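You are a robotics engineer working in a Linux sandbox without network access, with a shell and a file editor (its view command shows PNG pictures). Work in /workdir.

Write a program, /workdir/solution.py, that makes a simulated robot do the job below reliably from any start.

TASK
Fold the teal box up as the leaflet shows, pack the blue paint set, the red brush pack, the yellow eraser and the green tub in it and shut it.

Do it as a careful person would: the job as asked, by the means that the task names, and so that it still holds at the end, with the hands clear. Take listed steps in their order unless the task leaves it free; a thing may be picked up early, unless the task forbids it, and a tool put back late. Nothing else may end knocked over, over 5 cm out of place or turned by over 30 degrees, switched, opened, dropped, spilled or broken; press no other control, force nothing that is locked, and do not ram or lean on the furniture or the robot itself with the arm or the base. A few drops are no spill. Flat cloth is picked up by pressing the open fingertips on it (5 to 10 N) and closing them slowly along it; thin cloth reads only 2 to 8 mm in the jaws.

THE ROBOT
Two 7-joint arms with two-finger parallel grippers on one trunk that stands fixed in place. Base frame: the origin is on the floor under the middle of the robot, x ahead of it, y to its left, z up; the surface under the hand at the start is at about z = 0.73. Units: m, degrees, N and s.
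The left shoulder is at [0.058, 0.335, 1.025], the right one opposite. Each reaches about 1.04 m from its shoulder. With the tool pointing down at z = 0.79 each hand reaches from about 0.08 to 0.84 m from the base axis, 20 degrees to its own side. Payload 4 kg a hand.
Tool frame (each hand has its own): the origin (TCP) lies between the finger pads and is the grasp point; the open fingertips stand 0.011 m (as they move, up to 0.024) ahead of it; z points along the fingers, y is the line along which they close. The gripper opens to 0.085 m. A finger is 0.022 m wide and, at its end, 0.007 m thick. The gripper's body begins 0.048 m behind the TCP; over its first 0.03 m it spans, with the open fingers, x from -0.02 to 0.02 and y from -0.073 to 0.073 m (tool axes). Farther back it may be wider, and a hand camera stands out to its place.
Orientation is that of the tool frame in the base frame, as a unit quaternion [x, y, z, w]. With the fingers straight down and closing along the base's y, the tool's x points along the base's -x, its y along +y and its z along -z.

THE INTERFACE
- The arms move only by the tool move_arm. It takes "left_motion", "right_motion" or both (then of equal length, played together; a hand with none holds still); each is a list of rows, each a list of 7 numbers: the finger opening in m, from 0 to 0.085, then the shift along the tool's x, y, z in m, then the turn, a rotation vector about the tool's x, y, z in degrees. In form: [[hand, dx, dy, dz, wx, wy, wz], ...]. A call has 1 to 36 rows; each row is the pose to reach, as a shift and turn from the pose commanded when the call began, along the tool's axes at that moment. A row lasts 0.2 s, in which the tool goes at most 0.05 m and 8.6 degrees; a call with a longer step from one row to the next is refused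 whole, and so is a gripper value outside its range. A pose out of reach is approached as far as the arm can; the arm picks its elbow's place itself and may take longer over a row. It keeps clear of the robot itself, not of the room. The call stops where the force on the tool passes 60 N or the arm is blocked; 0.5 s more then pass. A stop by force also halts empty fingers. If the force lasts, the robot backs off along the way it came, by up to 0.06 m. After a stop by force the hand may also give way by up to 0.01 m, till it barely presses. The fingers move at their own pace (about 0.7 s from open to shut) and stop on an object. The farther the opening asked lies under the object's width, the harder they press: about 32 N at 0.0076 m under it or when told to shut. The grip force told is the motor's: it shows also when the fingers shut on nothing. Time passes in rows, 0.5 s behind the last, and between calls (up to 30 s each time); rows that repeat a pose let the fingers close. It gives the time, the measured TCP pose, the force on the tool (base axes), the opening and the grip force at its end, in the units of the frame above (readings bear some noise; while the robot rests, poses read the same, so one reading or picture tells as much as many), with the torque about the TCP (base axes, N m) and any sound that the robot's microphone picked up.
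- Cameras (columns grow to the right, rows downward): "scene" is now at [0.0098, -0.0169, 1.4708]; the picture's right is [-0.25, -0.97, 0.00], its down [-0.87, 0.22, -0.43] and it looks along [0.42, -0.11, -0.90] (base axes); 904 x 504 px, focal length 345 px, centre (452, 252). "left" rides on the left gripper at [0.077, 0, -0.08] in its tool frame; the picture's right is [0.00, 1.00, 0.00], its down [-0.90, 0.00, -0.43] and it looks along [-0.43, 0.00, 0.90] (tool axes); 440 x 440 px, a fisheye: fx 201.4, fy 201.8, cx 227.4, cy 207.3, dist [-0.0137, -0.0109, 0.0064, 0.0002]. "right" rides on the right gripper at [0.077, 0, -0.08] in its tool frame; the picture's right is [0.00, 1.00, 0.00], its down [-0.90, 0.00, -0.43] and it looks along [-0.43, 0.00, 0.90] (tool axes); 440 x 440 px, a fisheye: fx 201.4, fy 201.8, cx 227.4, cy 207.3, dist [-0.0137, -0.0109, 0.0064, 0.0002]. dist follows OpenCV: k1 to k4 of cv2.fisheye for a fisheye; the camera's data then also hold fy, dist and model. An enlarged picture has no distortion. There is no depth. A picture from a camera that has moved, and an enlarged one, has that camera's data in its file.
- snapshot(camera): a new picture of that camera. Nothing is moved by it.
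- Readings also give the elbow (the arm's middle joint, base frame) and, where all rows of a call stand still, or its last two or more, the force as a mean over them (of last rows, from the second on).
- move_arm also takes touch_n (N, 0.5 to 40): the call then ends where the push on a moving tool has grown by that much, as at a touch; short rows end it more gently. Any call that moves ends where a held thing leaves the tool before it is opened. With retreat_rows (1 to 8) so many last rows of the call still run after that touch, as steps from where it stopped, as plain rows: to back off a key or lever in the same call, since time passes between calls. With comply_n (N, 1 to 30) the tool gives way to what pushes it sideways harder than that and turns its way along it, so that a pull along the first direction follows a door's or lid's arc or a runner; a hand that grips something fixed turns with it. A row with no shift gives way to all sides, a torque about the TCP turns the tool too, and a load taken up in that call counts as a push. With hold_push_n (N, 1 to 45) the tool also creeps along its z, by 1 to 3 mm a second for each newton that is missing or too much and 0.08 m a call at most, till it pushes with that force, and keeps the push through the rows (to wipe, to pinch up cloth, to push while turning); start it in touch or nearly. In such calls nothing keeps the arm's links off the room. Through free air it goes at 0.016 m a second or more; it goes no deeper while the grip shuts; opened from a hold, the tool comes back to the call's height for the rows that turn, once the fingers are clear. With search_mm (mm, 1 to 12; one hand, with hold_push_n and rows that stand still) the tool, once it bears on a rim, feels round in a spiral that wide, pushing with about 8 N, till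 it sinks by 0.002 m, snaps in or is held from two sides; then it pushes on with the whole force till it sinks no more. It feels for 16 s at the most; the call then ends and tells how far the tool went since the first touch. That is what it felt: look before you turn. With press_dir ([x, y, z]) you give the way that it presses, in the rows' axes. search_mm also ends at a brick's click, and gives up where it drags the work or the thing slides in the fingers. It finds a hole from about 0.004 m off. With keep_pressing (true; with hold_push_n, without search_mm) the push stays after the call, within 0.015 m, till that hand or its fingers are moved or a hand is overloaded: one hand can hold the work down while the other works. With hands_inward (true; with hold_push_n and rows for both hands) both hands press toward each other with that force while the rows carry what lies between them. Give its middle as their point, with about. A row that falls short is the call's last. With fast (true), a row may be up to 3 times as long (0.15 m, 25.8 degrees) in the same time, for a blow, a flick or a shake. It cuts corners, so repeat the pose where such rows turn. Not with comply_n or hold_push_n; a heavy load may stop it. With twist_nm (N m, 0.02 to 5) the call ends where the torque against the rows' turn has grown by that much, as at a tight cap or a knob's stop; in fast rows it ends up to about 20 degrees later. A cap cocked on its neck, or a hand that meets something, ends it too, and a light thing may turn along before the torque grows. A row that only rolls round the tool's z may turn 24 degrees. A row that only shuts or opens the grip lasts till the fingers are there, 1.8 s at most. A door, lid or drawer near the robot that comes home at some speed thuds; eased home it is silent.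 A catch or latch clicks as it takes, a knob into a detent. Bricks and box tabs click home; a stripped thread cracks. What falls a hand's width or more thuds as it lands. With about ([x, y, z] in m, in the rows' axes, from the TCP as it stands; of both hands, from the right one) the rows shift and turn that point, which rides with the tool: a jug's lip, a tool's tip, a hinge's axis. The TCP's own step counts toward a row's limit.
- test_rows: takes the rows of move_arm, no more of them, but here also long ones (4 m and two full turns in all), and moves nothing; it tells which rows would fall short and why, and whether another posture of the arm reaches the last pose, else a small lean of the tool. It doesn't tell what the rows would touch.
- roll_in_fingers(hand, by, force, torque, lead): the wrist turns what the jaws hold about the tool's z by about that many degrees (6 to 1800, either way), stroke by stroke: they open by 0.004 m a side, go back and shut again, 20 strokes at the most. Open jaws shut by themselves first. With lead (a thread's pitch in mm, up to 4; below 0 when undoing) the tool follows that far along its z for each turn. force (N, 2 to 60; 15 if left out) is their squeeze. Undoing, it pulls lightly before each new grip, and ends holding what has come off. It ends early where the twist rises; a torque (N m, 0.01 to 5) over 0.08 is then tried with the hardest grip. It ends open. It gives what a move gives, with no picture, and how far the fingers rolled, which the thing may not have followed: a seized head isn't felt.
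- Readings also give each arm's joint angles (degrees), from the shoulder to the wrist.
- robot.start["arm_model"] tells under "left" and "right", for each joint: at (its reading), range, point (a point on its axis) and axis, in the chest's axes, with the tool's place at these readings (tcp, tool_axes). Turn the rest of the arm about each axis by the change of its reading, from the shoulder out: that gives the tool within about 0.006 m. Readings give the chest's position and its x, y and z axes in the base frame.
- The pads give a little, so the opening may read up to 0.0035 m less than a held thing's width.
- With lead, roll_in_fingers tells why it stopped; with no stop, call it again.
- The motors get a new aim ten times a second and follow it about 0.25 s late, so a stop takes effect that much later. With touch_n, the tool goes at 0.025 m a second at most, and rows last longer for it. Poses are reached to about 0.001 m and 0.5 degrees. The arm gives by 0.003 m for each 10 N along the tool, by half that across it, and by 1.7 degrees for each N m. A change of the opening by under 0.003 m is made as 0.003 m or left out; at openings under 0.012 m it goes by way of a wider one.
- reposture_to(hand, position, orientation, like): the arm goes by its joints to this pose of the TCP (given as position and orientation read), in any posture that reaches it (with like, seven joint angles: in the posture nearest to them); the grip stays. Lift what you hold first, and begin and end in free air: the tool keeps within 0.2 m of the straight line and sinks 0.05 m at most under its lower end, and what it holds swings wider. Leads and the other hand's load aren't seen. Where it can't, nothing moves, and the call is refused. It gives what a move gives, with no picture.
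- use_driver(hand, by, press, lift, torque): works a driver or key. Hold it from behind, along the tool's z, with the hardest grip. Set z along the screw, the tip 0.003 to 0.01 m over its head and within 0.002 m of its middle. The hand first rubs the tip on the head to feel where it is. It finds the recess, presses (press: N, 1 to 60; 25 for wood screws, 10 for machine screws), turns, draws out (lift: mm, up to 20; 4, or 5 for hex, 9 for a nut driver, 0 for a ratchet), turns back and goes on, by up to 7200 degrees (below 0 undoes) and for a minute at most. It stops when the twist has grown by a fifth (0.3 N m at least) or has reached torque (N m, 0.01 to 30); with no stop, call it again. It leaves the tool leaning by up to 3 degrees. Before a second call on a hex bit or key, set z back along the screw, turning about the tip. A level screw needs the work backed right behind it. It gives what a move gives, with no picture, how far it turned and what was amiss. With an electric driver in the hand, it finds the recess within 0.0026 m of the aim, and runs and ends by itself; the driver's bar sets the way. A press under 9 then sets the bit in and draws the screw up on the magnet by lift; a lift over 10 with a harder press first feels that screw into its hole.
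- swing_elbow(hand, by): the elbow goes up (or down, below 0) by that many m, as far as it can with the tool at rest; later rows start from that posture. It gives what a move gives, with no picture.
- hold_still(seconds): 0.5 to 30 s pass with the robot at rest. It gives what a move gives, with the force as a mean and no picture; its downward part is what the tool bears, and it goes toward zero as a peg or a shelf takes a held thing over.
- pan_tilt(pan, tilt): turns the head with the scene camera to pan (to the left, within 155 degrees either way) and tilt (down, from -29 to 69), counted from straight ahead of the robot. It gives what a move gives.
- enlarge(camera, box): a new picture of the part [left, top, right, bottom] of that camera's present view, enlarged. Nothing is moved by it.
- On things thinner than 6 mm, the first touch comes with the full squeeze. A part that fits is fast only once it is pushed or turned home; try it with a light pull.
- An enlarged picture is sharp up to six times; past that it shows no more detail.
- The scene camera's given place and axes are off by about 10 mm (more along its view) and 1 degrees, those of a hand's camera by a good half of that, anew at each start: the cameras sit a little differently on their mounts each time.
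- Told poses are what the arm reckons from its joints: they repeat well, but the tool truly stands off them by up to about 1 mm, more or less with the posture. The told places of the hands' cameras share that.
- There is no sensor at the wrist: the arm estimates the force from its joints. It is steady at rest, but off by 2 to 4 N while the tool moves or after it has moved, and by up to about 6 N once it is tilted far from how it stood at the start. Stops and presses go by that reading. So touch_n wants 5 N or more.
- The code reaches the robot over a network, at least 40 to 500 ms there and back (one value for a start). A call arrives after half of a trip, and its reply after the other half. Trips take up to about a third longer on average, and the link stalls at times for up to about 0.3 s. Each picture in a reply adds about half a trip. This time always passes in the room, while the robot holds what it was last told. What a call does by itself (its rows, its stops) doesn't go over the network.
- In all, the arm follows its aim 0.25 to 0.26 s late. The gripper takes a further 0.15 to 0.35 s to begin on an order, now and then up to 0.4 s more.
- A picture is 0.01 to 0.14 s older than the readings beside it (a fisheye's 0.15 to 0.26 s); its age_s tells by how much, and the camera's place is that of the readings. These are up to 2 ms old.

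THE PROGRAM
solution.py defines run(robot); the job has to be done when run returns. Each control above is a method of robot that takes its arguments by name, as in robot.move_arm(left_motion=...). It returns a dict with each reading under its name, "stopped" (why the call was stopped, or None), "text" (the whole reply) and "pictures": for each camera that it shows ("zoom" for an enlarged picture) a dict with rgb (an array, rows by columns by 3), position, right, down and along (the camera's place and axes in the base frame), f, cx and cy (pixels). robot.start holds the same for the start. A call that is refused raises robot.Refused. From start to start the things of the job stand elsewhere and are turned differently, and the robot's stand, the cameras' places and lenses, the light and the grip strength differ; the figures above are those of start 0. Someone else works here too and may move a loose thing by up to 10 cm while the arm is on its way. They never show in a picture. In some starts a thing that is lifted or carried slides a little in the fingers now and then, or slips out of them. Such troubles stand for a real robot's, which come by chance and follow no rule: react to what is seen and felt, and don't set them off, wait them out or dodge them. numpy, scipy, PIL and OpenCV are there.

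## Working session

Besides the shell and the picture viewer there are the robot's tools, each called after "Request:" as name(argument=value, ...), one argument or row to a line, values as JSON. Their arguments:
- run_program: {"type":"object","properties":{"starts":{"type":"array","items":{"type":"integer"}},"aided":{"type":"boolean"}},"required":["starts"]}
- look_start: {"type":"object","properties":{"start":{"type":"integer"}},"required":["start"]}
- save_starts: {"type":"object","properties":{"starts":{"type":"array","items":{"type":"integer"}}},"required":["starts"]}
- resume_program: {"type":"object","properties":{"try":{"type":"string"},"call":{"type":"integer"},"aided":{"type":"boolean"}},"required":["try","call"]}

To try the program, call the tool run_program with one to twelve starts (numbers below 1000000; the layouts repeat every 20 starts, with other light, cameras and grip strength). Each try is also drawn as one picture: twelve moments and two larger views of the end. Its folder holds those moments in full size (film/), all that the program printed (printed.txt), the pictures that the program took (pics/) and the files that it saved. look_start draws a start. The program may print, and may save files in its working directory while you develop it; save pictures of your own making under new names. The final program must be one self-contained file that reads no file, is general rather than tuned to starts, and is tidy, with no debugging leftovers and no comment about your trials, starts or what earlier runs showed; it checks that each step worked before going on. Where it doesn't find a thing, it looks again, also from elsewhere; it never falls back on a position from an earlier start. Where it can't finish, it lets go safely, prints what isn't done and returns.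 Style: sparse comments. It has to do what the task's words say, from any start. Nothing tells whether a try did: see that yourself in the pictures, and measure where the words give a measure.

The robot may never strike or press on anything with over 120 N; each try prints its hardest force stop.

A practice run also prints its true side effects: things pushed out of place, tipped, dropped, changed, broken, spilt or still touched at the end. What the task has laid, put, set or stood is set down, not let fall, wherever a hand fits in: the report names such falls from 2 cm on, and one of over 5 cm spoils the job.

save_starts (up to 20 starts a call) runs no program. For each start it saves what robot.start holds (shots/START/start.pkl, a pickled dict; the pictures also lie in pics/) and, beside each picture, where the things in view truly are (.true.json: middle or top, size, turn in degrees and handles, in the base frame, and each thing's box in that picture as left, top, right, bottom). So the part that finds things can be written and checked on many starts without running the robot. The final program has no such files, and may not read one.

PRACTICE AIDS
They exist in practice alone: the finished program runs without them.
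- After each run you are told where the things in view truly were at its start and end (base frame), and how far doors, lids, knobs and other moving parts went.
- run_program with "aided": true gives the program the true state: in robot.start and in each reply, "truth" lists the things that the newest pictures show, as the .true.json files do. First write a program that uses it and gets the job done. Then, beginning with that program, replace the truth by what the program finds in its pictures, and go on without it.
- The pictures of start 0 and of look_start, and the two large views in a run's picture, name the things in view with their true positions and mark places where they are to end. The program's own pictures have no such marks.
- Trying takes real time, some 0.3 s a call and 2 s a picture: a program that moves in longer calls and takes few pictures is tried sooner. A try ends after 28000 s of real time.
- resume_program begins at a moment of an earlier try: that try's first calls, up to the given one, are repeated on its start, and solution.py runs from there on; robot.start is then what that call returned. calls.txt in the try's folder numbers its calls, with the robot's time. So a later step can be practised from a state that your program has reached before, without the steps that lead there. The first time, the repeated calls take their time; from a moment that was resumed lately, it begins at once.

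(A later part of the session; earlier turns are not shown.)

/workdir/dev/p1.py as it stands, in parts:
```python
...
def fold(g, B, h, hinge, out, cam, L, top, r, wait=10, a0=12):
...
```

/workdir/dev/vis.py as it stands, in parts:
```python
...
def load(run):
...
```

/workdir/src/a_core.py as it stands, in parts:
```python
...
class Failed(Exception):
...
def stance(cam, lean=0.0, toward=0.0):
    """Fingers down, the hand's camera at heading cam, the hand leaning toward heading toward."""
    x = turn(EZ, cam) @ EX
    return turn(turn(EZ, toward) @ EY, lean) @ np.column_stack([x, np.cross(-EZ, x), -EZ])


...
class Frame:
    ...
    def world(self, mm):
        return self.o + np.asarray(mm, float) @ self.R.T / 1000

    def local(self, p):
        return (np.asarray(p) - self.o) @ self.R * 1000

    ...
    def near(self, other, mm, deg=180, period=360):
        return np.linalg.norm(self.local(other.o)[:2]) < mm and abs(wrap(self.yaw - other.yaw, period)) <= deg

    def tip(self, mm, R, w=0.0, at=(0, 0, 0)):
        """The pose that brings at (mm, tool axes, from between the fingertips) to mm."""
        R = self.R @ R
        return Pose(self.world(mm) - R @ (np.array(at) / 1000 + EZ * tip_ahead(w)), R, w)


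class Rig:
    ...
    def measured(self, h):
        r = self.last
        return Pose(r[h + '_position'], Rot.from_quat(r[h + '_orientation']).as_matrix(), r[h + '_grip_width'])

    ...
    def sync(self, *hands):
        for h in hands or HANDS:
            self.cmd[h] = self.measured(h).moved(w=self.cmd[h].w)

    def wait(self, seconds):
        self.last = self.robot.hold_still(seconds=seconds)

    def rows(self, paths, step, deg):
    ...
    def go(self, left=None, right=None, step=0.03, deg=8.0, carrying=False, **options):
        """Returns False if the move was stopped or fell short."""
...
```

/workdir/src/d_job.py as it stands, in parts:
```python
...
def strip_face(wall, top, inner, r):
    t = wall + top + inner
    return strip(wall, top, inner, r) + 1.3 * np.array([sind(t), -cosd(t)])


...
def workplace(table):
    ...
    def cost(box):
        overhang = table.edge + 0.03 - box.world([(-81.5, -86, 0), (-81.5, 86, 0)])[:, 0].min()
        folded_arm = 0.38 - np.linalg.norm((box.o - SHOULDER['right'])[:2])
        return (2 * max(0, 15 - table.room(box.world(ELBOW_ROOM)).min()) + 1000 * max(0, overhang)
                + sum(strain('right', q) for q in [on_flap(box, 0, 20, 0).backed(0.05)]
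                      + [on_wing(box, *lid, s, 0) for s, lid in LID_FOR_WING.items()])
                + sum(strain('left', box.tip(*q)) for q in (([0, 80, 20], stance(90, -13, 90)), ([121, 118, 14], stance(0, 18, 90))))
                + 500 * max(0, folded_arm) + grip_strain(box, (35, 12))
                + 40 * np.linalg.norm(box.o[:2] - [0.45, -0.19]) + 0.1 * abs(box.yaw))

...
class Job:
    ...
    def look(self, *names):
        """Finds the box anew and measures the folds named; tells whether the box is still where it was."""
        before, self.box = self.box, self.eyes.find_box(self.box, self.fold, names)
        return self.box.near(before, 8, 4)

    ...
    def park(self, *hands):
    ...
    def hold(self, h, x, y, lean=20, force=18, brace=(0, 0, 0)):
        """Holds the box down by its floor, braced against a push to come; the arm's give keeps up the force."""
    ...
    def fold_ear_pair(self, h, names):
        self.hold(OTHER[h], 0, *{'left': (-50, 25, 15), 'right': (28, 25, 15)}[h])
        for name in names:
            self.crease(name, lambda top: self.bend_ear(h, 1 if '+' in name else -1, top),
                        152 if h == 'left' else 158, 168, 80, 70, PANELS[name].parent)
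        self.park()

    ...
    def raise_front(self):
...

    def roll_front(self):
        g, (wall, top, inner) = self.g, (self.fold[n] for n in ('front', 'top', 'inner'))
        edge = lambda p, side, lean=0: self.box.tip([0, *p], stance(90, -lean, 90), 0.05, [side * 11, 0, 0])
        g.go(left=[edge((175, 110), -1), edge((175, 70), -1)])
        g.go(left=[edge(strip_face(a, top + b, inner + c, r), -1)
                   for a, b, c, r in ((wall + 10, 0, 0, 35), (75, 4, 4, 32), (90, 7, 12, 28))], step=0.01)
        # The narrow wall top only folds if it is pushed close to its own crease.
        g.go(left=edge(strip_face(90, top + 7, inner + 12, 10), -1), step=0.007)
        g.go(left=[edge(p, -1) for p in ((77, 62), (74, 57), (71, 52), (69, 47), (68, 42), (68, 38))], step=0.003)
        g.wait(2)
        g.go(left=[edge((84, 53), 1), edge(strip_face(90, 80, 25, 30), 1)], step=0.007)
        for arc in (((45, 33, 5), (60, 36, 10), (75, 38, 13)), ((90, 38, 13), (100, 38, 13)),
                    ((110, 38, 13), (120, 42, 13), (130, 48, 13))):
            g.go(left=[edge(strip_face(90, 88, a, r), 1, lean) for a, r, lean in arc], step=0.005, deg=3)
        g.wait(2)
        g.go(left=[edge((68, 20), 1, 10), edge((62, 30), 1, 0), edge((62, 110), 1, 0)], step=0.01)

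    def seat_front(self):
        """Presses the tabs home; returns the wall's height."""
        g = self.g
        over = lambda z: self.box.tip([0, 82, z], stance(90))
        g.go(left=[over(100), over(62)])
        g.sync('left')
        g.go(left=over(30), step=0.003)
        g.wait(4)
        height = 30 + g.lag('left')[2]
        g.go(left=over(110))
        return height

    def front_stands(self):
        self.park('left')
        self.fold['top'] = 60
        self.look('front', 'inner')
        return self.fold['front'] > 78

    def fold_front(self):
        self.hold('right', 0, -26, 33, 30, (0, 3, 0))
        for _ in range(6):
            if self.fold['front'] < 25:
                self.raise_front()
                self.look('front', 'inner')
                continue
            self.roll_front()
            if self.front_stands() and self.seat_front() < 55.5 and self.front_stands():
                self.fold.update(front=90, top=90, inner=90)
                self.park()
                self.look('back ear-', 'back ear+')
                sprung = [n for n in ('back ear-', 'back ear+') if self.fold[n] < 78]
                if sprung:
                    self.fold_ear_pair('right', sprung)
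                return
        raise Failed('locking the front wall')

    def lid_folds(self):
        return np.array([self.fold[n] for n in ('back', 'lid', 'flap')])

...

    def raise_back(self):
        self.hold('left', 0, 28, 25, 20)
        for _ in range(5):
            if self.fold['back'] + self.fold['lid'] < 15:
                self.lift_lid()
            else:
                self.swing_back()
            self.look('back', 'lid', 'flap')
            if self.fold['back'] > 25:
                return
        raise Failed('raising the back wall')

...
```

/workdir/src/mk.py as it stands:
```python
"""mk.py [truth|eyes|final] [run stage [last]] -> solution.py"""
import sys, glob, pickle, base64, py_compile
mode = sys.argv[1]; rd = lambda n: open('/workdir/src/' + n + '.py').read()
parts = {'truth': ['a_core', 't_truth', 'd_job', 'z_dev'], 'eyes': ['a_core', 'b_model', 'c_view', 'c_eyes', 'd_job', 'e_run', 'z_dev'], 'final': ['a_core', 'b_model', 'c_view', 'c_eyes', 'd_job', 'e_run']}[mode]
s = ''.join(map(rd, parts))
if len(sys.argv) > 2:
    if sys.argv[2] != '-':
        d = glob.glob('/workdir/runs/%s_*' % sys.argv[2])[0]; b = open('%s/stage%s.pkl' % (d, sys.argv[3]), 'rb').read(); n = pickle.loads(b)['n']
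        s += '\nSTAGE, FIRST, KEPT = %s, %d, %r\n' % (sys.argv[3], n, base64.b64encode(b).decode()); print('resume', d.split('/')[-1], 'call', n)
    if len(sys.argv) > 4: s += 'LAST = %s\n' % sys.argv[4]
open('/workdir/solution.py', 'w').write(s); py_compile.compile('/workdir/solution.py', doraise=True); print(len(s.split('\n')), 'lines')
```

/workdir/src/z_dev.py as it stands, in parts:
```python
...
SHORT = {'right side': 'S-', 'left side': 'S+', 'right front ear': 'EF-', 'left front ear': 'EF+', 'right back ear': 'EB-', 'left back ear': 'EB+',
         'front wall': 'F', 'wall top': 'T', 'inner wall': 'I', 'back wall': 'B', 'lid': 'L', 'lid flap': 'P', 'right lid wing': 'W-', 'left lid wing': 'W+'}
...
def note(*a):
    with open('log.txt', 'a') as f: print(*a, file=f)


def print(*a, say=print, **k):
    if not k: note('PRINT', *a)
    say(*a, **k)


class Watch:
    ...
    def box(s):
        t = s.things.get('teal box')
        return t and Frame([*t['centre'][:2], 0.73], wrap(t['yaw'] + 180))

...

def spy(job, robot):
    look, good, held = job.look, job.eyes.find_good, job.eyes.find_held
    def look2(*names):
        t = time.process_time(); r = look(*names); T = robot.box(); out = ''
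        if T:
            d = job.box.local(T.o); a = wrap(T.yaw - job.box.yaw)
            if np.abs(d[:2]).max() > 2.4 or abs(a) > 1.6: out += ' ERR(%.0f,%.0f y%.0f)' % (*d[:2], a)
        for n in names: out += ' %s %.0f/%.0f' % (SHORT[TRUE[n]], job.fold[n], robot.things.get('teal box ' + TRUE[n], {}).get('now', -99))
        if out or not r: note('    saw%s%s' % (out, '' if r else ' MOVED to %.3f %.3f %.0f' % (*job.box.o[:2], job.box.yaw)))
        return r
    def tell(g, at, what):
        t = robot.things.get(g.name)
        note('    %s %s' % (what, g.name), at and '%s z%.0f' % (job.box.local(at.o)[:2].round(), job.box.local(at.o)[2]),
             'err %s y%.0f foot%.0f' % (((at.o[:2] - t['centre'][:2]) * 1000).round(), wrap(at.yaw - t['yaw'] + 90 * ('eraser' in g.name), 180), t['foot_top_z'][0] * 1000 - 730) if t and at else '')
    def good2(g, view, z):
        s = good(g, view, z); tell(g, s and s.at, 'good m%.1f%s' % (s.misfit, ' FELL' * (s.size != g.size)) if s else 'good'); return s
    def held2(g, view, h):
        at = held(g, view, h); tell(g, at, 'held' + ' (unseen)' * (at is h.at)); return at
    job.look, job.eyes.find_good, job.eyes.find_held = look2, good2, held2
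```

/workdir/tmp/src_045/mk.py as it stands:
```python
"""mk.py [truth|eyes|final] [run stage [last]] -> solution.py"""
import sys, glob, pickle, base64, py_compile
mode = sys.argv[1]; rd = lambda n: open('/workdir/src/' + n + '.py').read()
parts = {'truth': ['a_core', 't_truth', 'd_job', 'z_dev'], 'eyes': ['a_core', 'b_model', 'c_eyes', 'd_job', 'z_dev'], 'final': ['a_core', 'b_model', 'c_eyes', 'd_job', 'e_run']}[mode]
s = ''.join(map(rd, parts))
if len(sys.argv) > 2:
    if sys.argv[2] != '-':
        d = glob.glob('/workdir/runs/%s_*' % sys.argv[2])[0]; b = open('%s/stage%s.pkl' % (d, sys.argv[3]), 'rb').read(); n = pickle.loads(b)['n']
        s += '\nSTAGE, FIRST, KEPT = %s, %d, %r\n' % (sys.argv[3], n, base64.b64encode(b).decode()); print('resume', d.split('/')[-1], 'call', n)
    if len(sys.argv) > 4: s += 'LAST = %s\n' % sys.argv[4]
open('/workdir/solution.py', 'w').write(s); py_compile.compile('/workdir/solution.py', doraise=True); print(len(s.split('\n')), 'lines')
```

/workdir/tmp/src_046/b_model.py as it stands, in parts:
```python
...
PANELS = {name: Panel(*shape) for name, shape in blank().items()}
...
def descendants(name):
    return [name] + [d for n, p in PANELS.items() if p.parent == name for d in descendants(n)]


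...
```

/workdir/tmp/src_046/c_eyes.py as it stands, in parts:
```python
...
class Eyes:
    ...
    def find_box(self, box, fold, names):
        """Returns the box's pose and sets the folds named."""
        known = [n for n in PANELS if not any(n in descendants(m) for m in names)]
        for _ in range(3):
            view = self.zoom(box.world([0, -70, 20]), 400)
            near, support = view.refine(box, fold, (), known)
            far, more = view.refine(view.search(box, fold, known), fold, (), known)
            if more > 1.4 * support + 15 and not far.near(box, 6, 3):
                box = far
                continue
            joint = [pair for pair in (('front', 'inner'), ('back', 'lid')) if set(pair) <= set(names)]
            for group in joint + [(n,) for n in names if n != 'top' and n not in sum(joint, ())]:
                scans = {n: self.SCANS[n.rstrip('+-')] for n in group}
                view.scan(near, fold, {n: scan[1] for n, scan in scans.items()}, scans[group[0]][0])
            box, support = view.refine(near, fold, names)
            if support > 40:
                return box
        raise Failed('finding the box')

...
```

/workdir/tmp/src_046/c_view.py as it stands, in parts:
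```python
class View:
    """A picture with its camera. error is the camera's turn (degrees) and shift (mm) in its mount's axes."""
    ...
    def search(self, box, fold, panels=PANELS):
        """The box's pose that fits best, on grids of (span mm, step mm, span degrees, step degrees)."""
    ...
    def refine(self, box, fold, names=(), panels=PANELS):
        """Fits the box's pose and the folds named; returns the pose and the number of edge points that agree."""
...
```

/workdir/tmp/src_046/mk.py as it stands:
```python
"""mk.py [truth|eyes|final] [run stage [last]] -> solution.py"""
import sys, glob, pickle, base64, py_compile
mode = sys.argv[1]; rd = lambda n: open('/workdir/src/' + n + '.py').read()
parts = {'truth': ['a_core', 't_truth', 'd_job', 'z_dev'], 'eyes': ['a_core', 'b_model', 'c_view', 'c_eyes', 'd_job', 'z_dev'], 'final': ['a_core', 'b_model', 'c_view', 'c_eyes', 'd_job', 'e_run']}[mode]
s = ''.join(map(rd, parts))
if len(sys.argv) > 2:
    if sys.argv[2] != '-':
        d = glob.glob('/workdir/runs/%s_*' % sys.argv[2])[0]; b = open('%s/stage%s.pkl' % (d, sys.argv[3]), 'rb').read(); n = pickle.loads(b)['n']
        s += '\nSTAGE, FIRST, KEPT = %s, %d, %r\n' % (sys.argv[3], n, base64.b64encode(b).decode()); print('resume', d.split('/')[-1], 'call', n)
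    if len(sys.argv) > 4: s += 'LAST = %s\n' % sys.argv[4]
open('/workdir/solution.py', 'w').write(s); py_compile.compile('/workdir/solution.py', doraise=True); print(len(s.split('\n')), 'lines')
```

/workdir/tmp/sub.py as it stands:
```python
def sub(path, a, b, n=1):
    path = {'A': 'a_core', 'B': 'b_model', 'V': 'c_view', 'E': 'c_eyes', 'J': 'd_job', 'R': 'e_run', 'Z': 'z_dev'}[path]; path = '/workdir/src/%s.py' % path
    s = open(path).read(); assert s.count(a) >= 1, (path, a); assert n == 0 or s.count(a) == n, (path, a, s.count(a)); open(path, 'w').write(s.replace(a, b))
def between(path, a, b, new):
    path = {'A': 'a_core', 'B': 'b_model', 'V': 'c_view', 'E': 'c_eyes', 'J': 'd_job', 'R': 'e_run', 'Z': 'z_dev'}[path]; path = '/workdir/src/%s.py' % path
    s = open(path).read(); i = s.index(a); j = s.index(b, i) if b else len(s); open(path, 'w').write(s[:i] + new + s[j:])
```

Request:
run_program(
  starts=[10,16],
  aided=true,
)

```text
start 10: the program ran to its end; ended at 720 s after 291 calls; force stops 0; side effects: none; picture: runs/048_start10/film.png
truly, at the start (base frame, m): teal box middle [0.537, -0.136, 0.731], turned -156.0 degrees; blue paint set middle [0.537, 0.237, 0.752], turned 142.0 degrees; teal box inside top [0.538, -0.138, 0.733], turned -156.0 degrees; red brush pack middle [0.483, 0.168, 0.751], turned 142.0 degrees; yellow eraser middle [0.629, 0.289, 0.751], turned 142.0 degrees; green tub middle [0.563, 0.34, 0.76], turned 142.0 degrees; starter goods board middle [0.544, 0.247, 0.736], turned 142.0 degrees; teal box front wall middle [0.491, -0.034, 0.731], turned to -0.0 degrees (shut 90.0, open 0.0); teal box right front ear middle [0.393, -0.077, 0.731], turned to -0.0 degrees (shut 90.0, open 0.0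); teal box wall top middle [0.479, -0.007, 0.731], turned to -0.0 degrees (shut 90.0, open 0.0); teal box inner wall middle [0.468, 0.019, 0.731], turned to -0.0 degrees (shut 90.0, open 0.0); teal box right side middle [0.439, -0.18, 0.731], turned to -0.0 degrees (shut 90.0, open 0.0); teal box left front ear middle [0.589, 0.01, 0.731], turned to -0.0 degrees (shut 90.0, open 0.0); teal box left side middle [0.635, -0.092, 0.731], turned to -0.0 degrees (shut 90.0, open 0.0); teal box back wall middle [0.583, -0.239, 0.731], turned to -0.0 degrees (shut 90.0, open 0.0); teal box right back ear middle [0.485, -0.282, 0.731], turned to 0.0 degrees (shut 90.0, open 0.0)
truly, at the end (base frame, m): teal box middle [0.512, -0.209, 0.731], turned 169.0 degrees; blue paint set middle [0.537, 0.237, 0.752], turned 142.0 degrees; teal box inside top [0.512, -0.21, 0.733], turned 169.0 degrees; red brush pack middle [0.483, 0.168, 0.751], turned 142.0 degrees; yellow eraser middle [0.629, 0.289, 0.751], turned 142.0 degrees; green tub middle [0.563, 0.34, 0.76], turned 142.0 degrees; teal box right back ear middle [0.441, -0.288, 0.758], turned to 72.9 degrees (shut 90.0, open 0.0); teal box lid middle [0.472, -0.424, 0.731], turned to -0.0 degrees (shut 90.0, open 0.0); teal box right lid wing middle [0.376, -0.409, 0.732], turned to 0.1 degrees (shut 90.0, open 0.0); starter goods board middle [0.544, 0.247, 0.736], turned 142.0 degrees; teal box left back ear middle [0.55, -0.309, 0.759], turned to 73.2 degrees (shut 90.0, open 0.0); teal box lid flap middle [0.453, -0.525, 0.732], turned to 0.0 degrees (shut 90.0, open 0.0); teal box back wall middle [0.492, -0.319, 0.731], turned to 0.0 degrees (shut 90.0, open 0.0); teal box left lid wing middle [0.566, -0.445, 0.732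], turned to 0.1 degrees (shut 90.0, open 0.0); teal box right side middle [0.431, -0.193, 0.757], turned to 86.8 degrees (shut 90.0, open 0.0); teal box left side middle [0.594, -0.224, 0.757], turned to 86.7 degrees (shut 90.0, open 0.0)
truly, parts that move: teal box front wall turns from 90 (shut) to 0 (open) degrees: -0 at the start, -0.1 to 90.6 on the way, 51.3 at the end; teal box right front ear turns from 90 (shut) to 0 (open) degrees: -0 at the start, -32.4 to 156.1 on the way, 88.8 at the end; teal box wall top turns from 90 (shut) to 0 (open) degrees: -0 at the start, -1.6 to 72.5 on the way, 38.1 at the end; teal box inner wall turns from 90 (shut) to 0 (open) degrees: -0 at the start, -0 to 114.3 on the way, 65.3 at the end; teal box right side turns from 90 (shut) to 0 (open) degrees: -0 at the start, -0 to 147.8 on the way, 86.8 at the end; teal box left front ear turns from 90 (shut) to 0 (open) degrees: -0 at the start, -27.9 to 147 on the way, 85.9 at the end; teal box left side turns from 90 (shut) to 0 (open) degrees: -0 at the start, -0 to 146.2 on the way, 86.7 at the end; teal box back wall turns from 90 (shut) to 0 (open) degrees: -0 at the start, -0.9 to 0.1 on the way, 0 at the end
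Trouble: locking the front wall
Trouble: locking the front wall
Trouble: locking the front wall
GAVE UP fold_front

start 16: the program ran to its end; ended at 923 s after 364 calls; force stops 0; side effects: none; picture: runs/048_start16/film.png
truly, at the start (base frame, m): teal box middle [0.35, -0.144, 0.731], turned -156.0 degrees; blue paint set middle [0.463, 0.189, 0.752], turned -109.0 degrees; teal box inside top [0.351, -0.146, 0.733], turned -156.0 degrees; red brush pack middle [0.546, 0.16, 0.751], turned -109.0 degrees; yellow eraser middle [0.385, 0.261, 0.751], turned -109.0 degrees; green tub middle [0.357, 0.182, 0.76], turned -109.0 degrees; teal box left front ear middle [0.403, 0.002, 0.731], turned to -0.0 degrees (shut 90.0, open 0.0); teal box front wall middle [0.305, -0.042, 0.731], turned to -0.0 degrees (shut 90.0, open 0.0); teal box wall top middle [0.294, -0.015, 0.731], turned to -0.0 degrees (shut 90.0, open 0.0); teal box left side middle [0.449, -0.101, 0.731], turned to -0.0 degrees (shut 90.0, open 0.0); teal box inner wall middle [0.282, 0.011, 0.731], turned to -0.0 degrees (shut 90.0, open 0.0); teal box right front ear middle [0.207, -0.084, 0.731], turned to -0.0 degrees (shut 90.0, open 0.0); teal box right side middle [0.252, -0.187, 0.731], turned to -0.0 degrees (shut 90.0, open 0.0); teal box left back ear middle [0.493, -0.204, 0.731], turned to 0.0 degrees (shut 90.0, open 0.0); teal box back wall middle [0.396, -0.247, 0.731], turned to -0.0 degrees (shut 90.0, open 0.0); starter goods board middle [0.452, 0.193, 0.736], turned -109.0 degrees
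truly, at the end (base frame, m): teal box middle [0.459, -0.189, 0.732], turned 179.0 degrees; blue paint set middle [0.463, 0.189, 0.752], turned -109.0 degrees; teal box inside top [0.459, -0.191, 0.733], turned 179.0 degrees; red brush pack middle [0.546, 0.16, 0.751], turned -109.0 degrees; yellow eraser middle [0.385, 0.261, 0.751], turned -109.0 degrees; green tub middle [0.357, 0.182, 0.76], turned -109.0 degrees; starter goods board middle [0.452, 0.193, 0.736], turned -109.0 degrees; teal box lid middle [0.454, -0.409, 0.731], turned to 0.0 degrees (shut 90.0, open 0.0); teal box right lid wing middle [0.357, -0.41, 0.732], turned to 0.0 degrees (shut 90.0, open 0.0); teal box right back ear middle [0.4, -0.271, 0.761], turned to 90.0 degrees (shut 90.0, open 0.0); teal box lid flap middle [0.452, -0.511, 0.732], turned to 0.0 degrees (shut 90.0, open 0.0); teal box left back ear middle [0.515, -0.275, 0.762], turned to 88.0 degrees (shut 90.0, open 0.0); teal box left lid wing middle [0.551, -0.414, 0.732], turned to 0.0 degrees (shut 90.0, open 0.0); teal box back wall middle [0.457, -0.302, 0.731], turned to -0.0 degrees (shut 90.0, open 0.0); teal box right side middle [0.373, -0.187, 0.757], turned to 80.4 degrees (shut 90.0, open 0.0); teal box left side middle [0.545, -0.191, 0.757], turned to 80.1 degrees (shut 90.0, open 0.0)
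truly, parts that move: teal box left front ear turns from 90 (shut) to 0 (open) degrees: -0 at the start, -33 to 147.4 on the way, 71 at the end; teal box front wall turns from 90 (shut) to 0 (open) degrees: -0 at the start, -0.1 to 86.2 on the way, 33 at the end; teal box wall top turns from 90 (shut) to 0 (open) degrees: -0 at the start, -1.6 to 11.9 on the way, 0.5 at the end; teal box left side turns from 90 (shut) to 0 (open) degrees: -0 at the start, -0 to 148 on the way, 80.1 at the end; teal box inner wall turns from 90 (shut) to 0 (open) degrees: -0 at the start, -0 to 112.5 on the way, 67.5 at the end; teal box right front ear turns from 90 (shut) to 0 (open) degrees: -0 at the start, -35.2 to 153.5 on the way, 73.2 at the end; teal box right side turns from 90 (shut) to 0 (open) degrees: -0 at the start, -0 to 148.4 on the way, 80.4 at the end; teal box left back ear turns from 90 (shut) to 0 (open) degrees: 0 at the start, -33 to 153.9 on the way, 88 at the end
Trouble: locking the front wall
Trouble: locking the front wall
Trouble: locking the front wall
GAVE UP fold_front
```

```bash
cd /workdir; cat > lg.sh <<'E'
#!/bin/bash
# lg.sh run from to : condensed log between calls
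awk -v a=${2:-0} -v b=${3:-9999} '$1 ~ /^[0-9]+$/ {n=$1} n>=a && n<=b' runs/$1/log.txt | grep -v ' snap$\| enla$\| t[0-9]*$' | sed 's/STOP row.*held thing left.*/LEFT/' | cut -c1-${4:-150}
E
chmod +x lg.sh; ./lg.sh 048_start10 28 200 | grep -v 'hold:\|park:' | cut -c1-140
```

```text
== stage 1 place_blank (after call 28)
 30 place_blank:799 t83 L(-126,-0,72.0) w30.0 R(120,-4,76.4) e(-7,-4,4) w30.0
 32 carry:776 t85 L(-126,-0,26.5) w30.0 R(120,-4,31.3) e(-8,-4,4) w30.0
 33 carry:778 t87 L(-127,-0,3.3) w29.6 R(126,-0,2.6) w30.0
 34 carry:779 t89 L(-118,1,7.0) e(-8,1,-1) F(-7,0,-1) w30.8 R(114,-1,10.2) e(4,-1,2) F(8,-1,-2) w30.8 box(-2,0 y-0 t1)
 35 carry:783 t93 L(-156,10,7.7) w30.0 R(30,-112,4.7) e(2,0,3) w30.0 box(-55,-57 y-23 t0)
 36 carry:786 t95 L(-128,0,28.4) w30.0 R(128,-0,21.6) w30.0 box(16,1 y10 t0)
 37 carry:787 t96 L(-128,-0,88.4) w30.0 R(128,-0,81.4) F(-1,1,-5) w30.0
    saw MOVED to 0.516 -0.213 1
 40 place_blank:799 t99 L(-128,-0,73.6) w30.0 R(128,-0,72.8) w30.0 box(0,1 y-0 t0)
 42 carry:776 t100 L(-128,-0,27.9) w30.0 R(128,-0,28.3) w30.0
 43 carry:778 t102 L(-127,0,3.7) w30.0 R(127,1,3.8) w30.0
 44 carry:779 t103 L(-117,-1,7.8) e(-7,-1,-1) F(-8,1,-1) w31.2 R(115,-2,9.6) e(5,-2,0) F(7,2,-4) w31.2 box(-1,-1 y-0 t0)
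 45 carry:783 t108 L(-131,23,7.2) e(-7,0,-2) F(-8,1,-1) w31.2 R(98,-18,4.9) e(5,-2,1) F(10,-1,-3) w31.2 box(-16,3 y-10 t0)
 46 carry:786 t110 L(-128,-1,30.0) w30.0 R(128,0,23.5) w30.0 box(1,1 y0 t0)
 47 carry:787 t111 L(-128,1,89.2) w30.0 R(127,0,83.8) F(-1,-1,-5) w30.0
 49 place_blank:803 t115 L(-100,120,130.5) w30.0
== stage 2 fold_sides (after call 50)
 51 bend_side:841 t118 L(-127,36,93.7) w30.0
 58 crack:827 t128 L(-127,35,28.9) w30.0
 59 crack:829 t131 L(-116,35,2.9) e(-5,-0,-0) F(-6,2,1) w30.8
 60 crack:830 t135 L(-95,37,40.0) e(-10,1,2) F(-15,7,8) w31.9 box(5,1 y-2 t0) S- 45
 62 crack:834 t140 L(-127,35,28.1) w30.0 S- 22
 63 bend_side:851 t142 L(-111,35,5.2) w30.0 S- 14
 64 bend_side:852 t145 L(-90,34,35.0) e(-4,-1,1) F(-7,2,2) w30.8 S- 52
 65 bend_side:854 t148 L(-33,33,31.7) e(-1,-2,7) F(-4,1,8) w30.4 S- 137 EF- -4 EB- -4
 66 bend_side:860 t149 L(-30,32,28.5) e(-1,-2,11) F(-6,3,15) w30.8 S- 143 EF- -17 EB- -17
 67 bend_side:861 t159 L(-30,33,25.9) e(-1,-2,9) F(-5,1,11) w30.8 S- 148 EF- -32 EB- -32
 68 bend_side:862 t162 L(-86,36,81.9) w30.0 S- 88 EF- -15 EB- -15
    saw S- 87/88
 72 bend_side:841 t169 R(126,-34,91.2) e(-0,1,-2) w30.4 box(0,1 y-0 t0)
 79 crack:827 t178 R(125,-35,27.6) e(-2,1,-1) w30.4
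 80 crack:829 t180 R(116,-36,4.1) e(4,-1,1) F(7,2,-4) w31.2
 81 crack:830 t185 R(94,-38,43.4) e(9,-3,5) F(12,-0,5) w31.9 box(-1,-0 y-1 t0) S+ 52
 83 crack:834 t191 R(128,-35,27.8) w30.4 S+ 26
 84 bend_side:851 t192 R(112,-35,4.0) w30.4 S+ 17
 85 bend_side:852 t195 R(86,-34,34.1) F(3,3,-6) w30.8 S+ 63
 86 bend_side:854 t198 R(36,-35,32.3) e(3,0,5) w30.8 S+ 137 EB+ -4 EF+ -4
 87 bend_side:860 t199 R(35,-35,28.5) e(5,0,8) F(4,1,10) w31.5 S+ 142 EB+ -14 EF+ -14
 88 bend_side:861 t210 S+ 146 EB+ -28 EF+ -28
 89 bend_side:862 t212 R(86,-35,82.5) w30.4 S+ 87 EB+ -12 EF+ -12
    saw S+ 87/87
== stage 3 fold_ears (after call 92)
 99 bend_ear:881 t227 L(-124,118,13.9) w0.0
100 bend_ear:882 t230 L(-47,52,13.3) w0.0 box(4,-0 y-1 t0) EF- 156 S- 86
102 bend_ear:884 t240 L(-49,116,84.0) w0.0 EF- 92
103 bend_ear:885 t242 L(-0,190,110.2) w0.0
    saw S- 84/84 EF- 91/92
105 bend_ear:881 t245 L(122,118,12.9) w0.0 box(0,1 y0 t0)
106 bend_ear:882 t248 L(46,52,13.5) w0.0 EF+ 147 S+ 84
108 bend_ear:884 t258 L(48,115,83.7) w0.0 EF+ 86
109 bend_ear:885 t260 L(0,191,110.3) w0.0
    saw S+ 83/83 EF+ 86/86
119 bend_ear:881 t275 R(-123,-118,13.2) w0.0
120 bend_ear:882 t278 R(-50,-49,13.6) w0.0 EB- 154
122 bend_ear:884 t288 R(-47,-115,84.0) w0.0 EB- 91
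123 bend_ear:885 t290 R(-0,-190,109.6) w0.0
    saw S- 84/85 EB- 93/91
125 bend_ear:881 t293 R(122,-118,13.2) w0.0
126 bend_ear:882 t296 R(51,-49,13.5) w0.0 EB+ 155
128 bend_ear:884 t306 R(48,-115,84.4) w0.0 EB+ 91
129 bend_ear:885 t308 R(0,-190,110.8) w0.0
    saw S+ 84/84 EB+ 93/91
133 straighten_sides:896 t315 L(-91,30,41.4) w29.6 R(90,30,40.4) w30.0
134 straighten_sides:897 t318 L(-91,30,83.0) w29.6 R(90,29,83.4) w30.0 S- 88 S+ 87
    saw S- 88/88 S+ 88/87
== stage 4 fold_front (after call 136)
143 raise_front:910 t331 L(-1,190,92.6) w29.6
144 crack:827 t332 L(-1,189,28.4) w29.6
145 crack:829 t334 L(1,178,4.8) e(1,5,2) F(-2,10,6) w30.8
146 crack:830 t338 L(2,154,46.4) e(2,9,6) F(-6,14,14) w31.2 I51 T8
147 crack:833 t342 I55 T5
148 crack:834 t344 L(1,189,27.6) w29.6 I28 T1
149 raise_front:913 t346 L(-1,174,5.1) w29.6 I21 T-2
150 raise_front:914 t349 L(-0,118,77.9) w30.0 I53 T11 F32
151 raise_front:915 t352 L(-0,44,92.1) w29.6 I48 T9 F84 EF+ 89
152 raise_front:916 t356 L(-1,160,123.0) w29.6 I28 T1 EF+ 86 F40
    saw F 38/40 I 31/28
154 roll_front:923 t360 L(1,186,70.7) w49.8
155 roll_front:924 t363 L(0,76,79.8) e(0,-0,2) w49.8 I43 T7 F90 EF+ 90
156 roll_front:927 t364 L(1,88,71.1) e(1,-1,5) F(1,0,7) w50.2 I52 T10 F84
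157 roll_front:928 t367 L(1,75,59.0) e(1,-4,21) F(-3,2,26) w51.7 T41 I56 F91 EF+ 92
158 roll_front:929 t370 T66 I43
159 roll_front:930 t372 L(1,56,53.9) e(1,16,7) w49.8 R(1,-26,8.9) e(2,-2,13) w50.2 I52 T55 LEFT
160 roll_front:930 t374 R(1,-25,8.4) e(2,-2,12) F(-3,-8,30) w52.1
161 roll_front:930 t375 L(-0,40,46.4) w49.8 I56 F89 EF+ 90
162 roll_front:933 t377 L(-0,56,13.7) w50.2 I89 T72 EF- 90
163 roll_front:933 t379 L(-2,67,11.9) e(-1,-6,-0) F(1,-7,1) w49.8 box(0,4 y0 t0) I104 T70
164 roll_front:933 t381 L(-3,80,13.7) e(-3,-17,2) w49.8 R(1,-16,9.2) e(2,7,13) w49.8 box(1,23 y0 t0) I100 T64 EB+ 86 EB- 86 LEFT
165 roll_front:933 t382 R(0,-15,8.6) e(1,8,12) F(-3,12,29) w50.9
166 roll_front:933 t384 L(-3,91,11.1) e(-3,-6,-0) F(-0,-9,-1) w49.8 I114 T66
168 roll_front:935 t390 L(-0,51,109.2) w49.8 I66 T38 EF+ 86 F52
    saw ERR(0,14 y-0) F 18/52 I 85/66
171 raise_front:910 t397 L(0,189,93.9) w29.6 box(0,14 y-0 t0)
172 raise_front:913 t401 L(1,174,5.9) w29.6
173 raise_front:914 t404 L(1,118,77.8) w29.6
174 raise_front:915 t408 L(1,44,91.7) w29.6 R(0,-26,8.6) e(2,5,12) F(-3,7,29) w51.7
175 raise_front:916 t411 L(1,161,124.4) w29.6
    saw ERR(-0,15 y-0) F 18/52 I 84/66
177 raise_front:910 t413 L(-1,189,92.8) w29.6
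178 raise_front:913 t416 L(-0,173,4.7) w29.6
179 raise_front:914 t420 L(-0,117,76.6) w29.6
180 raise_front:915 t424 L(-1,43,90.8) w29.6
181 raise_front:916 t427 L(-0,159,123.0) w29.6
    saw ERR(0,15 y-0) F 18/52 I 84/66
183 raise_front:910 t428 L(-1,190,91.6) w29.6
184 raise_front:913 t432 L(-0,174,4.9) w29.6
185 raise_front:914 t436 L(0,118,76.8) w29.6
186 raise_front:915 t439 L(1,44,90.6) w29.6
187 raise_front:916 t443 L(-0,161,122.8) w29.6
    saw ERR(0,15 y-0) F 18/52 I 84/66
189 raise_front:910 t444 L(0,190,92.5) w29.6
190 raise_front:913 t448 L(-0,174,4.7) w29.6
191 raise_front:914 t452 L(-0,117,77.0) w29.6
192 raise_front:915 t455 L(1,43,91.1) w29.6
193 raise_front:916 t459 L(1,161,123.1) w29.6
    saw ERR(-0,15 y-0) F 18/52 I 84/66
PRINT Trouble: locking the front wall
195 let_go:723 t463 L(1,171,218.1) w41.4
196 let_go:723 t469 R(-1,-55,212.9) e(-0,-2,-13) w63.5 box(-1,9 y-0 t0) EB+ 73 EB- 73
197 let_go:725 t472 L(-177,424,288.3) e(-0,0,2) w0.0
198 let_go:725 t474 R(-33,-220,286.2) w0.0
    saw ERR(1,16 y-1)
```

```bash
cd /workdir; ./lg.sh 048_start16 28 175 | grep -v 'hold:\|park:\|bend_ear:88[15]\|crack:8\(27\|34\)\|carry:7\(76\|78\|87\)' | cut -c1-130
```

```text
== stage 1 place_blank (after call 28)
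 30 place_blank:799 t80 L(-112,80,80.3) e(15,10,8) w30.0 R(127,70,71.8) w30.0
 31 shove:767 t84 L(227,321,286.2) w0.0 R(-39,-285,285.5) w0.0
 32 shove:768 t89 R(-156,-70,28.3) w75.6
 33 shove:770 t93 R(-110,-71,29.2) w75.6 box(43,-2 y-1 t0)
 34 shove:771 t95 R(-10,-71,135.0) w75.6
    saw MOVED to 0.390 -0.129 23
 37 place_blank:799 t103 L(-93,67,96.5) e(34,32,23) w30.0 R(116,30,77.7) e(-11,-5,5) w30.0 box(-0,-0 y0 t0)
 38 shove:767 t107 L(181,324,285.9) w0.0 R(-76,-287,286.4) e(1,-3,1) w0.0
 39 shove:768 t112 R(-156,-71,29.9) w75.3
 40 shove:770 t116 R(-110,-71,28.4) w75.3 box(49,-6 y-4 t0)
 41 shove:771 t117 R(-10,-71,133.8) w75.3
    saw MOVED to 0.436 -0.115 19
 44 place_blank:799 t123 L(-114,18,84.0) e(13,18,11) w30.0 R(128,-1,72.8) w30.0 box(1,0 y-0 t0)
 48 carry:779 t128 L(-117,0,9.0) e(-7,0,-0) F(-9,0,-1) w31.2 R(115,-0,11.4) e(5,-0,2) F(7,0,0) w31.2
 49 carry:783 t133 L(-124,-41,3.6) e(-7,2,-1) F(-7,4,1) w31.2 R(95,-118,3.9) e(5,-2,2) F(6,-2,-0) w31.2 box(-15,-79 y-19 t0)
 50 carry:786 t136 L(-128,0,24.9) w30.0 R(128,0,22.8) w30.0 box(-1,-0 y0 t0)
 53 place_blank:803 t140 L(-100,120,130.9) w30.0
== stage 2 fold_sides (after call 54)
 55 bend_side:841 t144 L(-126,35,93.9) w30.0
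 63 crack:829 t157 L(-116,34,3.8) e(-5,-1,1) F(-10,-0,1) w30.9
 64 crack:830 t161 L(-95,35,40.4) e(-10,-0,2) F(-15,3,7) w32.1 box(4,-1 y-1 t0) S- 46
 67 bend_side:851 t169 L(-111,34,4.5) w30.0 S- 16
 68 bend_side:852 t172 L(-90,34,34.5) e(-5,-1,0) F(-8,2,2) w30.9 S- 53
 69 bend_side:854 t175 L(-33,32,31.1) e(-1,-3,7) F(-6,1,12) w30.3 S- 138 EF- -6 EB- -6
 70 bend_side:860 t176 L(-33,32,26.0) e(-4,-3,8) F(-8,3,15) w31.5 S- 144 EF- -19 EB- -19
 71 bend_side:861 t187 L(-32,32,23.9) e(-2,-3,6) F(-6,1,12) w31.2 S- 148 EF- -35 EB- -35
 72 bend_side:862 t190 L(-87,34,82.5) w30.0 S- 88 EF- -17 EB- -16
    saw S- 88/88
 76 bend_side:841 t196 R(127,-34,91.5) e(0,1,-2) w29.7 box(1,0 y-0 t0)
 84 crack:829 t208 R(117,-36,4.8) e(5,-1,2) F(8,-1,1) w31.2
 85 crack:830 t213 R(93,-38,44.8) e(8,-3,7) F(10,-4,8) w31.5 box(-1,-2 y-1 t0) S+ 54
 88 bend_side:851 t220 R(111,-35,4.5) w30.0 S+ 19
 89 bend_side:852 t223 R(87,-35,34.1) w30.3 S+ 63
 90 bend_side:854 t226 R(38,-34,31.9) e(4,1,5) F(3,-1,9) w30.3 S+ 137 EB+ -4 EF+ -4
 91 bend_side:860 t228 R(38,-34,27.1) e(8,1,8) F(7,0,13) w31.2 S+ 143 EB+ -17 EF+ -17
 92 bend_side:861 t238 S+ 148 EB+ -33 EF+ -33
 93 bend_side:862 t241 R(87,-35,82.1) w29.7 S+ 88 EB+ -15 EF+ -15
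    saw S+ 88/88
== stage 3 fold_ears (after call 96)
104 bend_ear:882 t260 L(-47,52,13.6) w0.0 box(3,-1 y-1 t0) EF- 153 S- 85
106 bend_ear:884 t270 L(-48,116,84.4) w0.0 EF- 91
    saw S- 84/84 EF- 89/91
110 bend_ear:882 t278 L(46,52,13.7) w0.0 EF+ 147 S+ 86
112 bend_ear:884 t288 L(47,115,83.9) w0.0 EF+ 87 S+ 84
    saw S+ 85/84 EF+ 86/87
124 bend_ear:882 t312 R(-51,-48,15.0) w0.0 EB- 155
126 bend_ear:884 t322 R(-48,-116,84.1) w0.0 EB- 92
    saw S- 85/84 EB- 94/92
130 bend_ear:882 t330 R(51,-49,14.1) w0.0 EB+ 154
132 bend_ear:884 t341 R(47,-116,83.4) w0.0 EB+ 91
    saw S+ 85/85 EB+ 92/91
137 straighten_sides:896 t351 L(-91,30,40.8) w30.0 R(90,31,41.9) w30.0
138 straighten_sides:897 t354 L(-91,30,83.9) w30.0 R(90,30,84.9) e(-1,0,2) w30.0 S+ 88 S- 89
    saw S- 89/89 S+ 89/88
== stage 4 fold_front (after call 140)
147 raise_front:910 t369 L(0,190,93.3) w30.0
149 crack:829 t373 L(1,178,3.5) e(1,5,0) F(1,7,2) w31.2
150 crack:830 t377 L(1,151,47.3) e(1,6,7) F(-4,12,13) w31.5 I56 T6
151 crack:833 t381 I60 T4
153 raise_front:913 t385 L(-0,173,5.4) w30.0 I24 T-2
154 raise_front:914 t389 L(0,118,77.8) w30.3 I57 T10 F29
155 raise_front:915 t392 L(-0,44,92.8) w30.0 I53 F80 EF+ 89
156 raise_front:916 t396 L(-0,160,123.0) w30.0 I31 T1 EF+ 87 F37
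    saw F 37/37 I 34/31
158 roll_front:923 t400 L(1,186,69.8) w50.1
159 roll_front:924 t404 L(0,75,78.3) F(2,2,5) w50.1 I53 T9 F85 EF+ 89
160 roll_front:927 t405 L(0,88,68.0) e(0,-1,2) F(-1,-1,5) w50.1 I78 T12 F68 EF+ 87
161 roll_front:928 t409 L(1,77,54.7) e(1,-2,16) F(-6,4,28) w51.6 I112 F78
163 roll_front:930 t413 L(1,65,54.9) e(1,25,8) w49.2 R(1,-26,8.7) e(1,-2,12) w48.9 I105 T8 LEFT
164 roll_front:930 t415 R(1,-26,8.0) e(1,-2,11) F(-4,-4,31) w51.6 F76
165 roll_front:930 t416 L(-0,40,46.6) w49.2 I110 F78
166 roll_front:933 t418 L(0,54,17.3) e(0,-3,3) w48.9 F42 EF- 89 I66 T0
167 roll_front:933 t420 L(0,73,11.3) w48.9 box(0,2 y0 t0)
168 roll_front:933 t422 L(-0,98,10.3) w48.9 F20 EF- 64 EF+ 64 S- 83 S+ 83
170 roll_front:935 t428 L(-0,51,108.6) w48.9 S+ 81 EF- 73 EF+ 71 F31
    saw F 18/31 I 18/65
173 raise_front:910 t434 L(2,190,93.1) e(2,0,0) w30.0 box(-0,0 y-0 t0)
174 raise_front:913 t438 L(1,174,4.8) w30.0
175 raise_front:914 t442 L(1,118,77.8) w30.0 I69 F55 S- 81 EF+ 81 EF- 81
```

```bash
cd /workdir
python3 - <<'E'
exec(open('/workdir/tmp/sub.py').read())
between('J', '    def roll_front(self):', '    def seat_front(', '''    def lay_strip_over(self):
        """Bends the inner wall past the level with shut fingers, so that it stays leaning over the floor."""
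        g, blunt = self.g, lambda p: self.box.tip([0, *p], stance(0), 0.0, [0, 5, 0])
        g.go(left=[blunt((175, 115)), blunt((175, 68))])
        g.sync('left')
        g.go(left=[blunt(strip_face(wall, 8, inner, 33)) for wall, inner in (
            (55, 30), (75, 32), (90, 42), (92, 60), (92, 80), (92, 100), (92, 120))], step=0.008)
        g.wait(7)
        g.go(left=[blunt(p) for p in ((52, 65), (75, 95), (110, 125))], step=0.015)

    def roll_front(self):
        """One pad stands the wall up while the other sweeps the inner wall down, and drags its tabs into the slots."""
        g = self.g
        astride = lambda y, z, w, lean=0: self.box.tip([0, y, z], stance(0, lean, 90), w / 1000, [0, -w / 2, 0])
        g.go(left=[astride(200, 105, 45, 35), astride(200, 36, 45, 35)])
        g.sync('left')
        g.go(left=[astride(140, 38, 45, 35), astride(90, 42, 45, 35)], step=0.01)
        g.go(left=[astride(89, 40, 40, 24), astride(89, 38, 36, 12), astride(89, 34, 33)], step=0.008, deg=4)
        g.go(left=[astride(89, z, w) for z, w in ((20, 33), (15, 29), (11, 25), (7, 21), (3, 17), (-1, 13))], step=0.002)
        g.go(left=[astride(88, -5, 0)])
        g.wait(4)
        g.go(left=[astride(93, 8, 24)] * 3 + [astride(93, 110, 24)], step=0.015)
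        g.sync('left')

''')
between('J', '    def fold_front(self):', '    def lid_folds(', '''    def fold_front(self):
        self.hold('right', 0, -26, 33, 30, (0, 3, 0))
        for _ in range(3):
            if self.fold['front'] < 25:
                self.raise_front()
                self.look('front', 'inner')
        for _ in range(3):
            self.lay_strip_over()
            self.roll_front()
            if self.front_stands() and self.seat_front() < 55.5 and self.front_stands():
                self.fold.update(front=90, top=90, inner=90)
                self.park()
                return
        raise Failed('locking the front wall')

''')
sub('J', '''    def raise_back(self):
        self.hold''', '''    def raise_back(self):
        ears = ('back ear-', 'back ear+')
        if self.fold['back'] < 10:
            self.look(*ears)
            if min(self.fold[n] for n in ears) < 80:
                self.fold_ear_pair('right', ears)
        self.hold''')
sub('J', "(([0, 80, 20], stance(90, -13, 90)), ([121", "(([0, 50, 45], stance(0)), ([121")
sub('Z', '''def spy(job, robot):
''', '''def spy(job, robot):
    play = job.g.play
    def play2(rows, options):
        why = play(rows, options)
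        if why == 'out of reach':
            m = {h + '_motion': [[0.03, *map(float, job.g.measured(h).R.T @ (p[-1].p - job.g.measured(h).p)), *map(float, Rot.from_matrix(job.g.measured(h).R.T @ p[-1].R).as_rotvec(degrees=True))]] for h, p in rows.items()}
            note('    SHORT', {h: np.round(job.g.last[h + '_joint angles']).tolist() for h in rows}, robot.test_rows(**m)['text'][:400].replace('\\n', ' '))
        return why
    job.g.play = play2
''')
E
python3 src/mk.py eyes; python3 dev/dry.py 10 16 2>&1 | cut -c1-200
cat > tmp/t11.py <<'E'
exec(open('/workdir/dev/vis.py').read())
for run in sys.argv[1:]:
    d='/workdir/runs/'+run; I=load(run); k=pickle.load(open(d+'/stage1.pkl','rb')); out=[]
    for i in I:
        if 'find_box' in i['where'] and i['n']<200:
            v=View(i['pic'],np.array(k['error']['scene'])); f=dict(i['fold']); B=i['box']
            known=[n for n in PANELS if f['front']<5 or n not in descendants('front')]
            b,s=v.refine(B,f,(),known); w=[v.refine(Frame(B.world(o),B.yaw),f,(),known)[1] for o in ([0,14,0],[14,0,0],[0,-9,0])]
            far,m=v.refine(v.search(B,f,known),f,(),known)
            out.append('%d:%d/%s%s'%(i['n'],s,','.join(map(str,w)),'' if far.near(B,4,2) else ' FAR %d %s'%(m,B.local(far.o).round())))
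    print(run,' | '.join(out))
E
python3 tmp/t11.py 048_start10 048_start16
```

```text
1352 lines
dry 10 227 calls, 662 s
dry 16 227 calls, 658 s
048_start10 29:336/336,336,335 | 31:258/210,46,160 | 38:259/259,227,146 | 39:261/260,127,145 | 41:220/86,67,113 | 48:249/234,64,249 | 50:295/143,297,294 | 53:233/108,46,233 | 57:213/93,46,213 | 71:358/358,54,355 | 74:338/338,57,338 | 78:331/176,52,332 | 92:332/331,47,335 | 94:313/313,59,314 | 98:300/277,45,302 | 104:313/188,50,308 | 110:323/164,91,217 | 114:342/344,68,219 | 118:296/299,49,298 | 124:303/303,259,304 | 130:298/299,126,276 | 132:336/333,97,223 | 136:327/323,142,216 | 138:304/158,68,189 | 142:300/142,306,196 | 153:243/134,243,160 | 170:207/133,208,147 | 176:205/132,205,143 | 182:208/133,210,143 | 188:207/134,209,143 | 194:210/136,209,146
048_start16 29:334/334,150,334 | 35:287/285,287,171 | 36:283/280,283,171 | 42:280/159,282,165 | 43:279/148,63,165 | 45:186/84,45,106 | 52:163/76,163,93 | 54:284/145,284,160 | 57:201/180,64,200 | 61:201/97,201,201 | 75:337/186,58,337 | 78:333/335,56,334 | 82:326/229,67,325 | 96:345/180,57,343 | 98:311/172,52,208 | 102:313/158,57,203 | 108:304/158,54,215 | 114:292/161,67,283 | 118:321/320,62,320 | 122:318/314,56,252 | 128:314/316,267,210 | 134:325/325,277,209 | 136:329/169,317,227 | 140:345/176,261,235 | 142:310/170,111,217 | 146:291/175,238,211 | 157:243/153,241,168 | 172:235/139,74,154 | 178:245/150,81,161 | 193:240/135,72,155 | 199:249/141,88,162
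```

```bash
cd /workdir; python3 - <<'E'
exec(open('/workdir/tmp/sub.py').read())
sub('E', "if more > 1.4 * support + 15 and not far.near(box, 6, 3):", "if more > 1.1 * support + 5 and not far.near(box, 4, 2):")
E
sed -i "s#glob.glob('/workdir/runs/%s_\*' % sys.argv\[2\])#sorted(glob.glob('/workdir/runs/%s*' % sys.argv[2]))#" src/mk.py; python3 src/mk.py eyes 048_start16 4
```

```text
resume 048_start16 call 140
1354 lines
```

Request:
resume_program(
  try="048_start16",
  call=140,
  aided=true,
)

```text
start 16: the program ran to its end; ended at 889 s after 174 calls; force stops 0; side effects: none; picture: runs/049_start16/film.png
truly, at the start (base frame, m): teal box middle [0.35, -0.144, 0.731], turned -156.0 degrees; blue paint set middle [0.463, 0.189, 0.752], turned -109.0 degrees; teal box inside top [0.351, -0.146, 0.733], turned -156.0 degrees; red brush pack middle [0.546, 0.16, 0.751], turned -109.0 degrees; yellow eraser middle [0.385, 0.261, 0.751], turned -109.0 degrees; green tub middle [0.357, 0.182, 0.76], turned -109.0 degrees; teal box left front ear middle [0.403, 0.002, 0.731], turned to -0.0 degrees (shut 90.0, open 0.0); teal box front wall middle [0.305, -0.042, 0.731], turned to -0.0 degrees (shut 90.0, open 0.0); teal box wall top middle [0.294, -0.015, 0.731], turned to -0.0 degrees (shut 90.0, open 0.0); teal box left side middle [0.449, -0.101, 0.731], turned to -0.0 degrees (shut 90.0, open 0.0); teal box inner wall middle [0.282, 0.011, 0.731], turned to -0.0 degrees (shut 90.0, open 0.0); teal box right front ear middle [0.207, -0.084, 0.731], turned to -0.0 degrees (shut 90.0, open 0.0); teal box right side middle [0.252, -0.187, 0.731], turned to -0.0 degrees (shut 90.0, open 0.0); teal box left back ear middle [0.493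, -0.204, 0.731], turned to 0.0 degrees (shut 90.0, open 0.0); teal box back wall middle [0.396, -0.247, 0.731], turned to -0.0 degrees (shut 90.0, open 0.0); starter goods board middle [0.452, 0.193, 0.736], turned -109.0 degrees
truly, at the end (base frame, m): teal box middle [0.46, -0.186, 0.732], turned 179.0 degrees; blue paint set middle [0.463, 0.189, 0.752], turned -109.0 degrees; teal box inside top [0.46, -0.188, 0.733], turned 179.0 degrees; red brush pack middle [0.546, 0.16, 0.751], turned -109.0 degrees; yellow eraser middle [0.385, 0.261, 0.751], turned -109.0 degrees; green tub middle [0.357, 0.182, 0.76], turned -109.0 degrees; teal box lid middle [0.455, -0.405, 0.731], turned to 0.0 degrees (shut 90.0, open 0.0); starter goods board middle [0.452, 0.193, 0.736], turned -109.0 degrees; teal box right lid wing middle [0.358, -0.406, 0.732], turned to 0.0 degrees (shut 90.0, open 0.0); teal box right back ear middle [0.405, -0.268, 0.758], turned to 91.1 degrees (shut 90.0, open 0.0); teal box lid flap middle [0.453, -0.508, 0.732], turned to 0.0 degrees (shut 90.0, open 0.0); teal box left back ear middle [0.512, -0.27, 0.758], turned to 90.3 degrees (shut 90.0, open 0.0); teal box left lid wing middle [0.552, -0.411, 0.732], turned to 0.0 degrees (shut 90.0, open 0.0); teal box back wall middle [0.458, -0.298, 0.731], turned to -0.0 degrees (shut 90.0, open 0.0); teal box right side middle [0.378, -0.184, 0.757], turned to 88.5 degrees (shut 90.0, open 0.0); teal box left side middle [0.542, -0.188, 0.757], turned to 87.9 degrees (shut 90.0, open 0.0)
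truly, parts that move: teal box left front ear turns from 90 (shut) to 0 (open) degrees: -0 at the start, -33 to 147.4 on the way, 86.7 at the end; teal box front wall turns from 90 (shut) to 0 (open) degrees: -0 at the start, -0.1 to 90.6 on the way, 52.1 at the end; teal box wall top turns from 90 (shut) to 0 (open) degrees: -0 at the start, -1.6 to 59.1 on the way, 33.2 at the end; teal box left side turns from 90 (shut) to 0 (open) degrees: -0 at the start, -0 to 148 on the way, 87.9 at the end; teal box inner wall turns from 90 (shut) to 0 (open) degrees: -0 at the start, -0 to 124.7 on the way, 76.4 at the end; teal box right front ear turns from 90 (shut) to 0 (open) degrees: -0 at the start, -35.2 to 153.5 on the way, 89.6 at the end; teal box right side turns from 90 (shut) to 0 (open) degrees: -0 at the start, -0 to 148.4 on the way, 88.5 at the end; teal box left back ear turns from 90 (shut) to 0 (open) degrees: 0 at the start, -33 to 153.9 on the way, 90.3 at the end
Trouble: locking the front wall
Trouble: locking the front wall
Trouble: locking the front wall
GAVE UP fold_front
```

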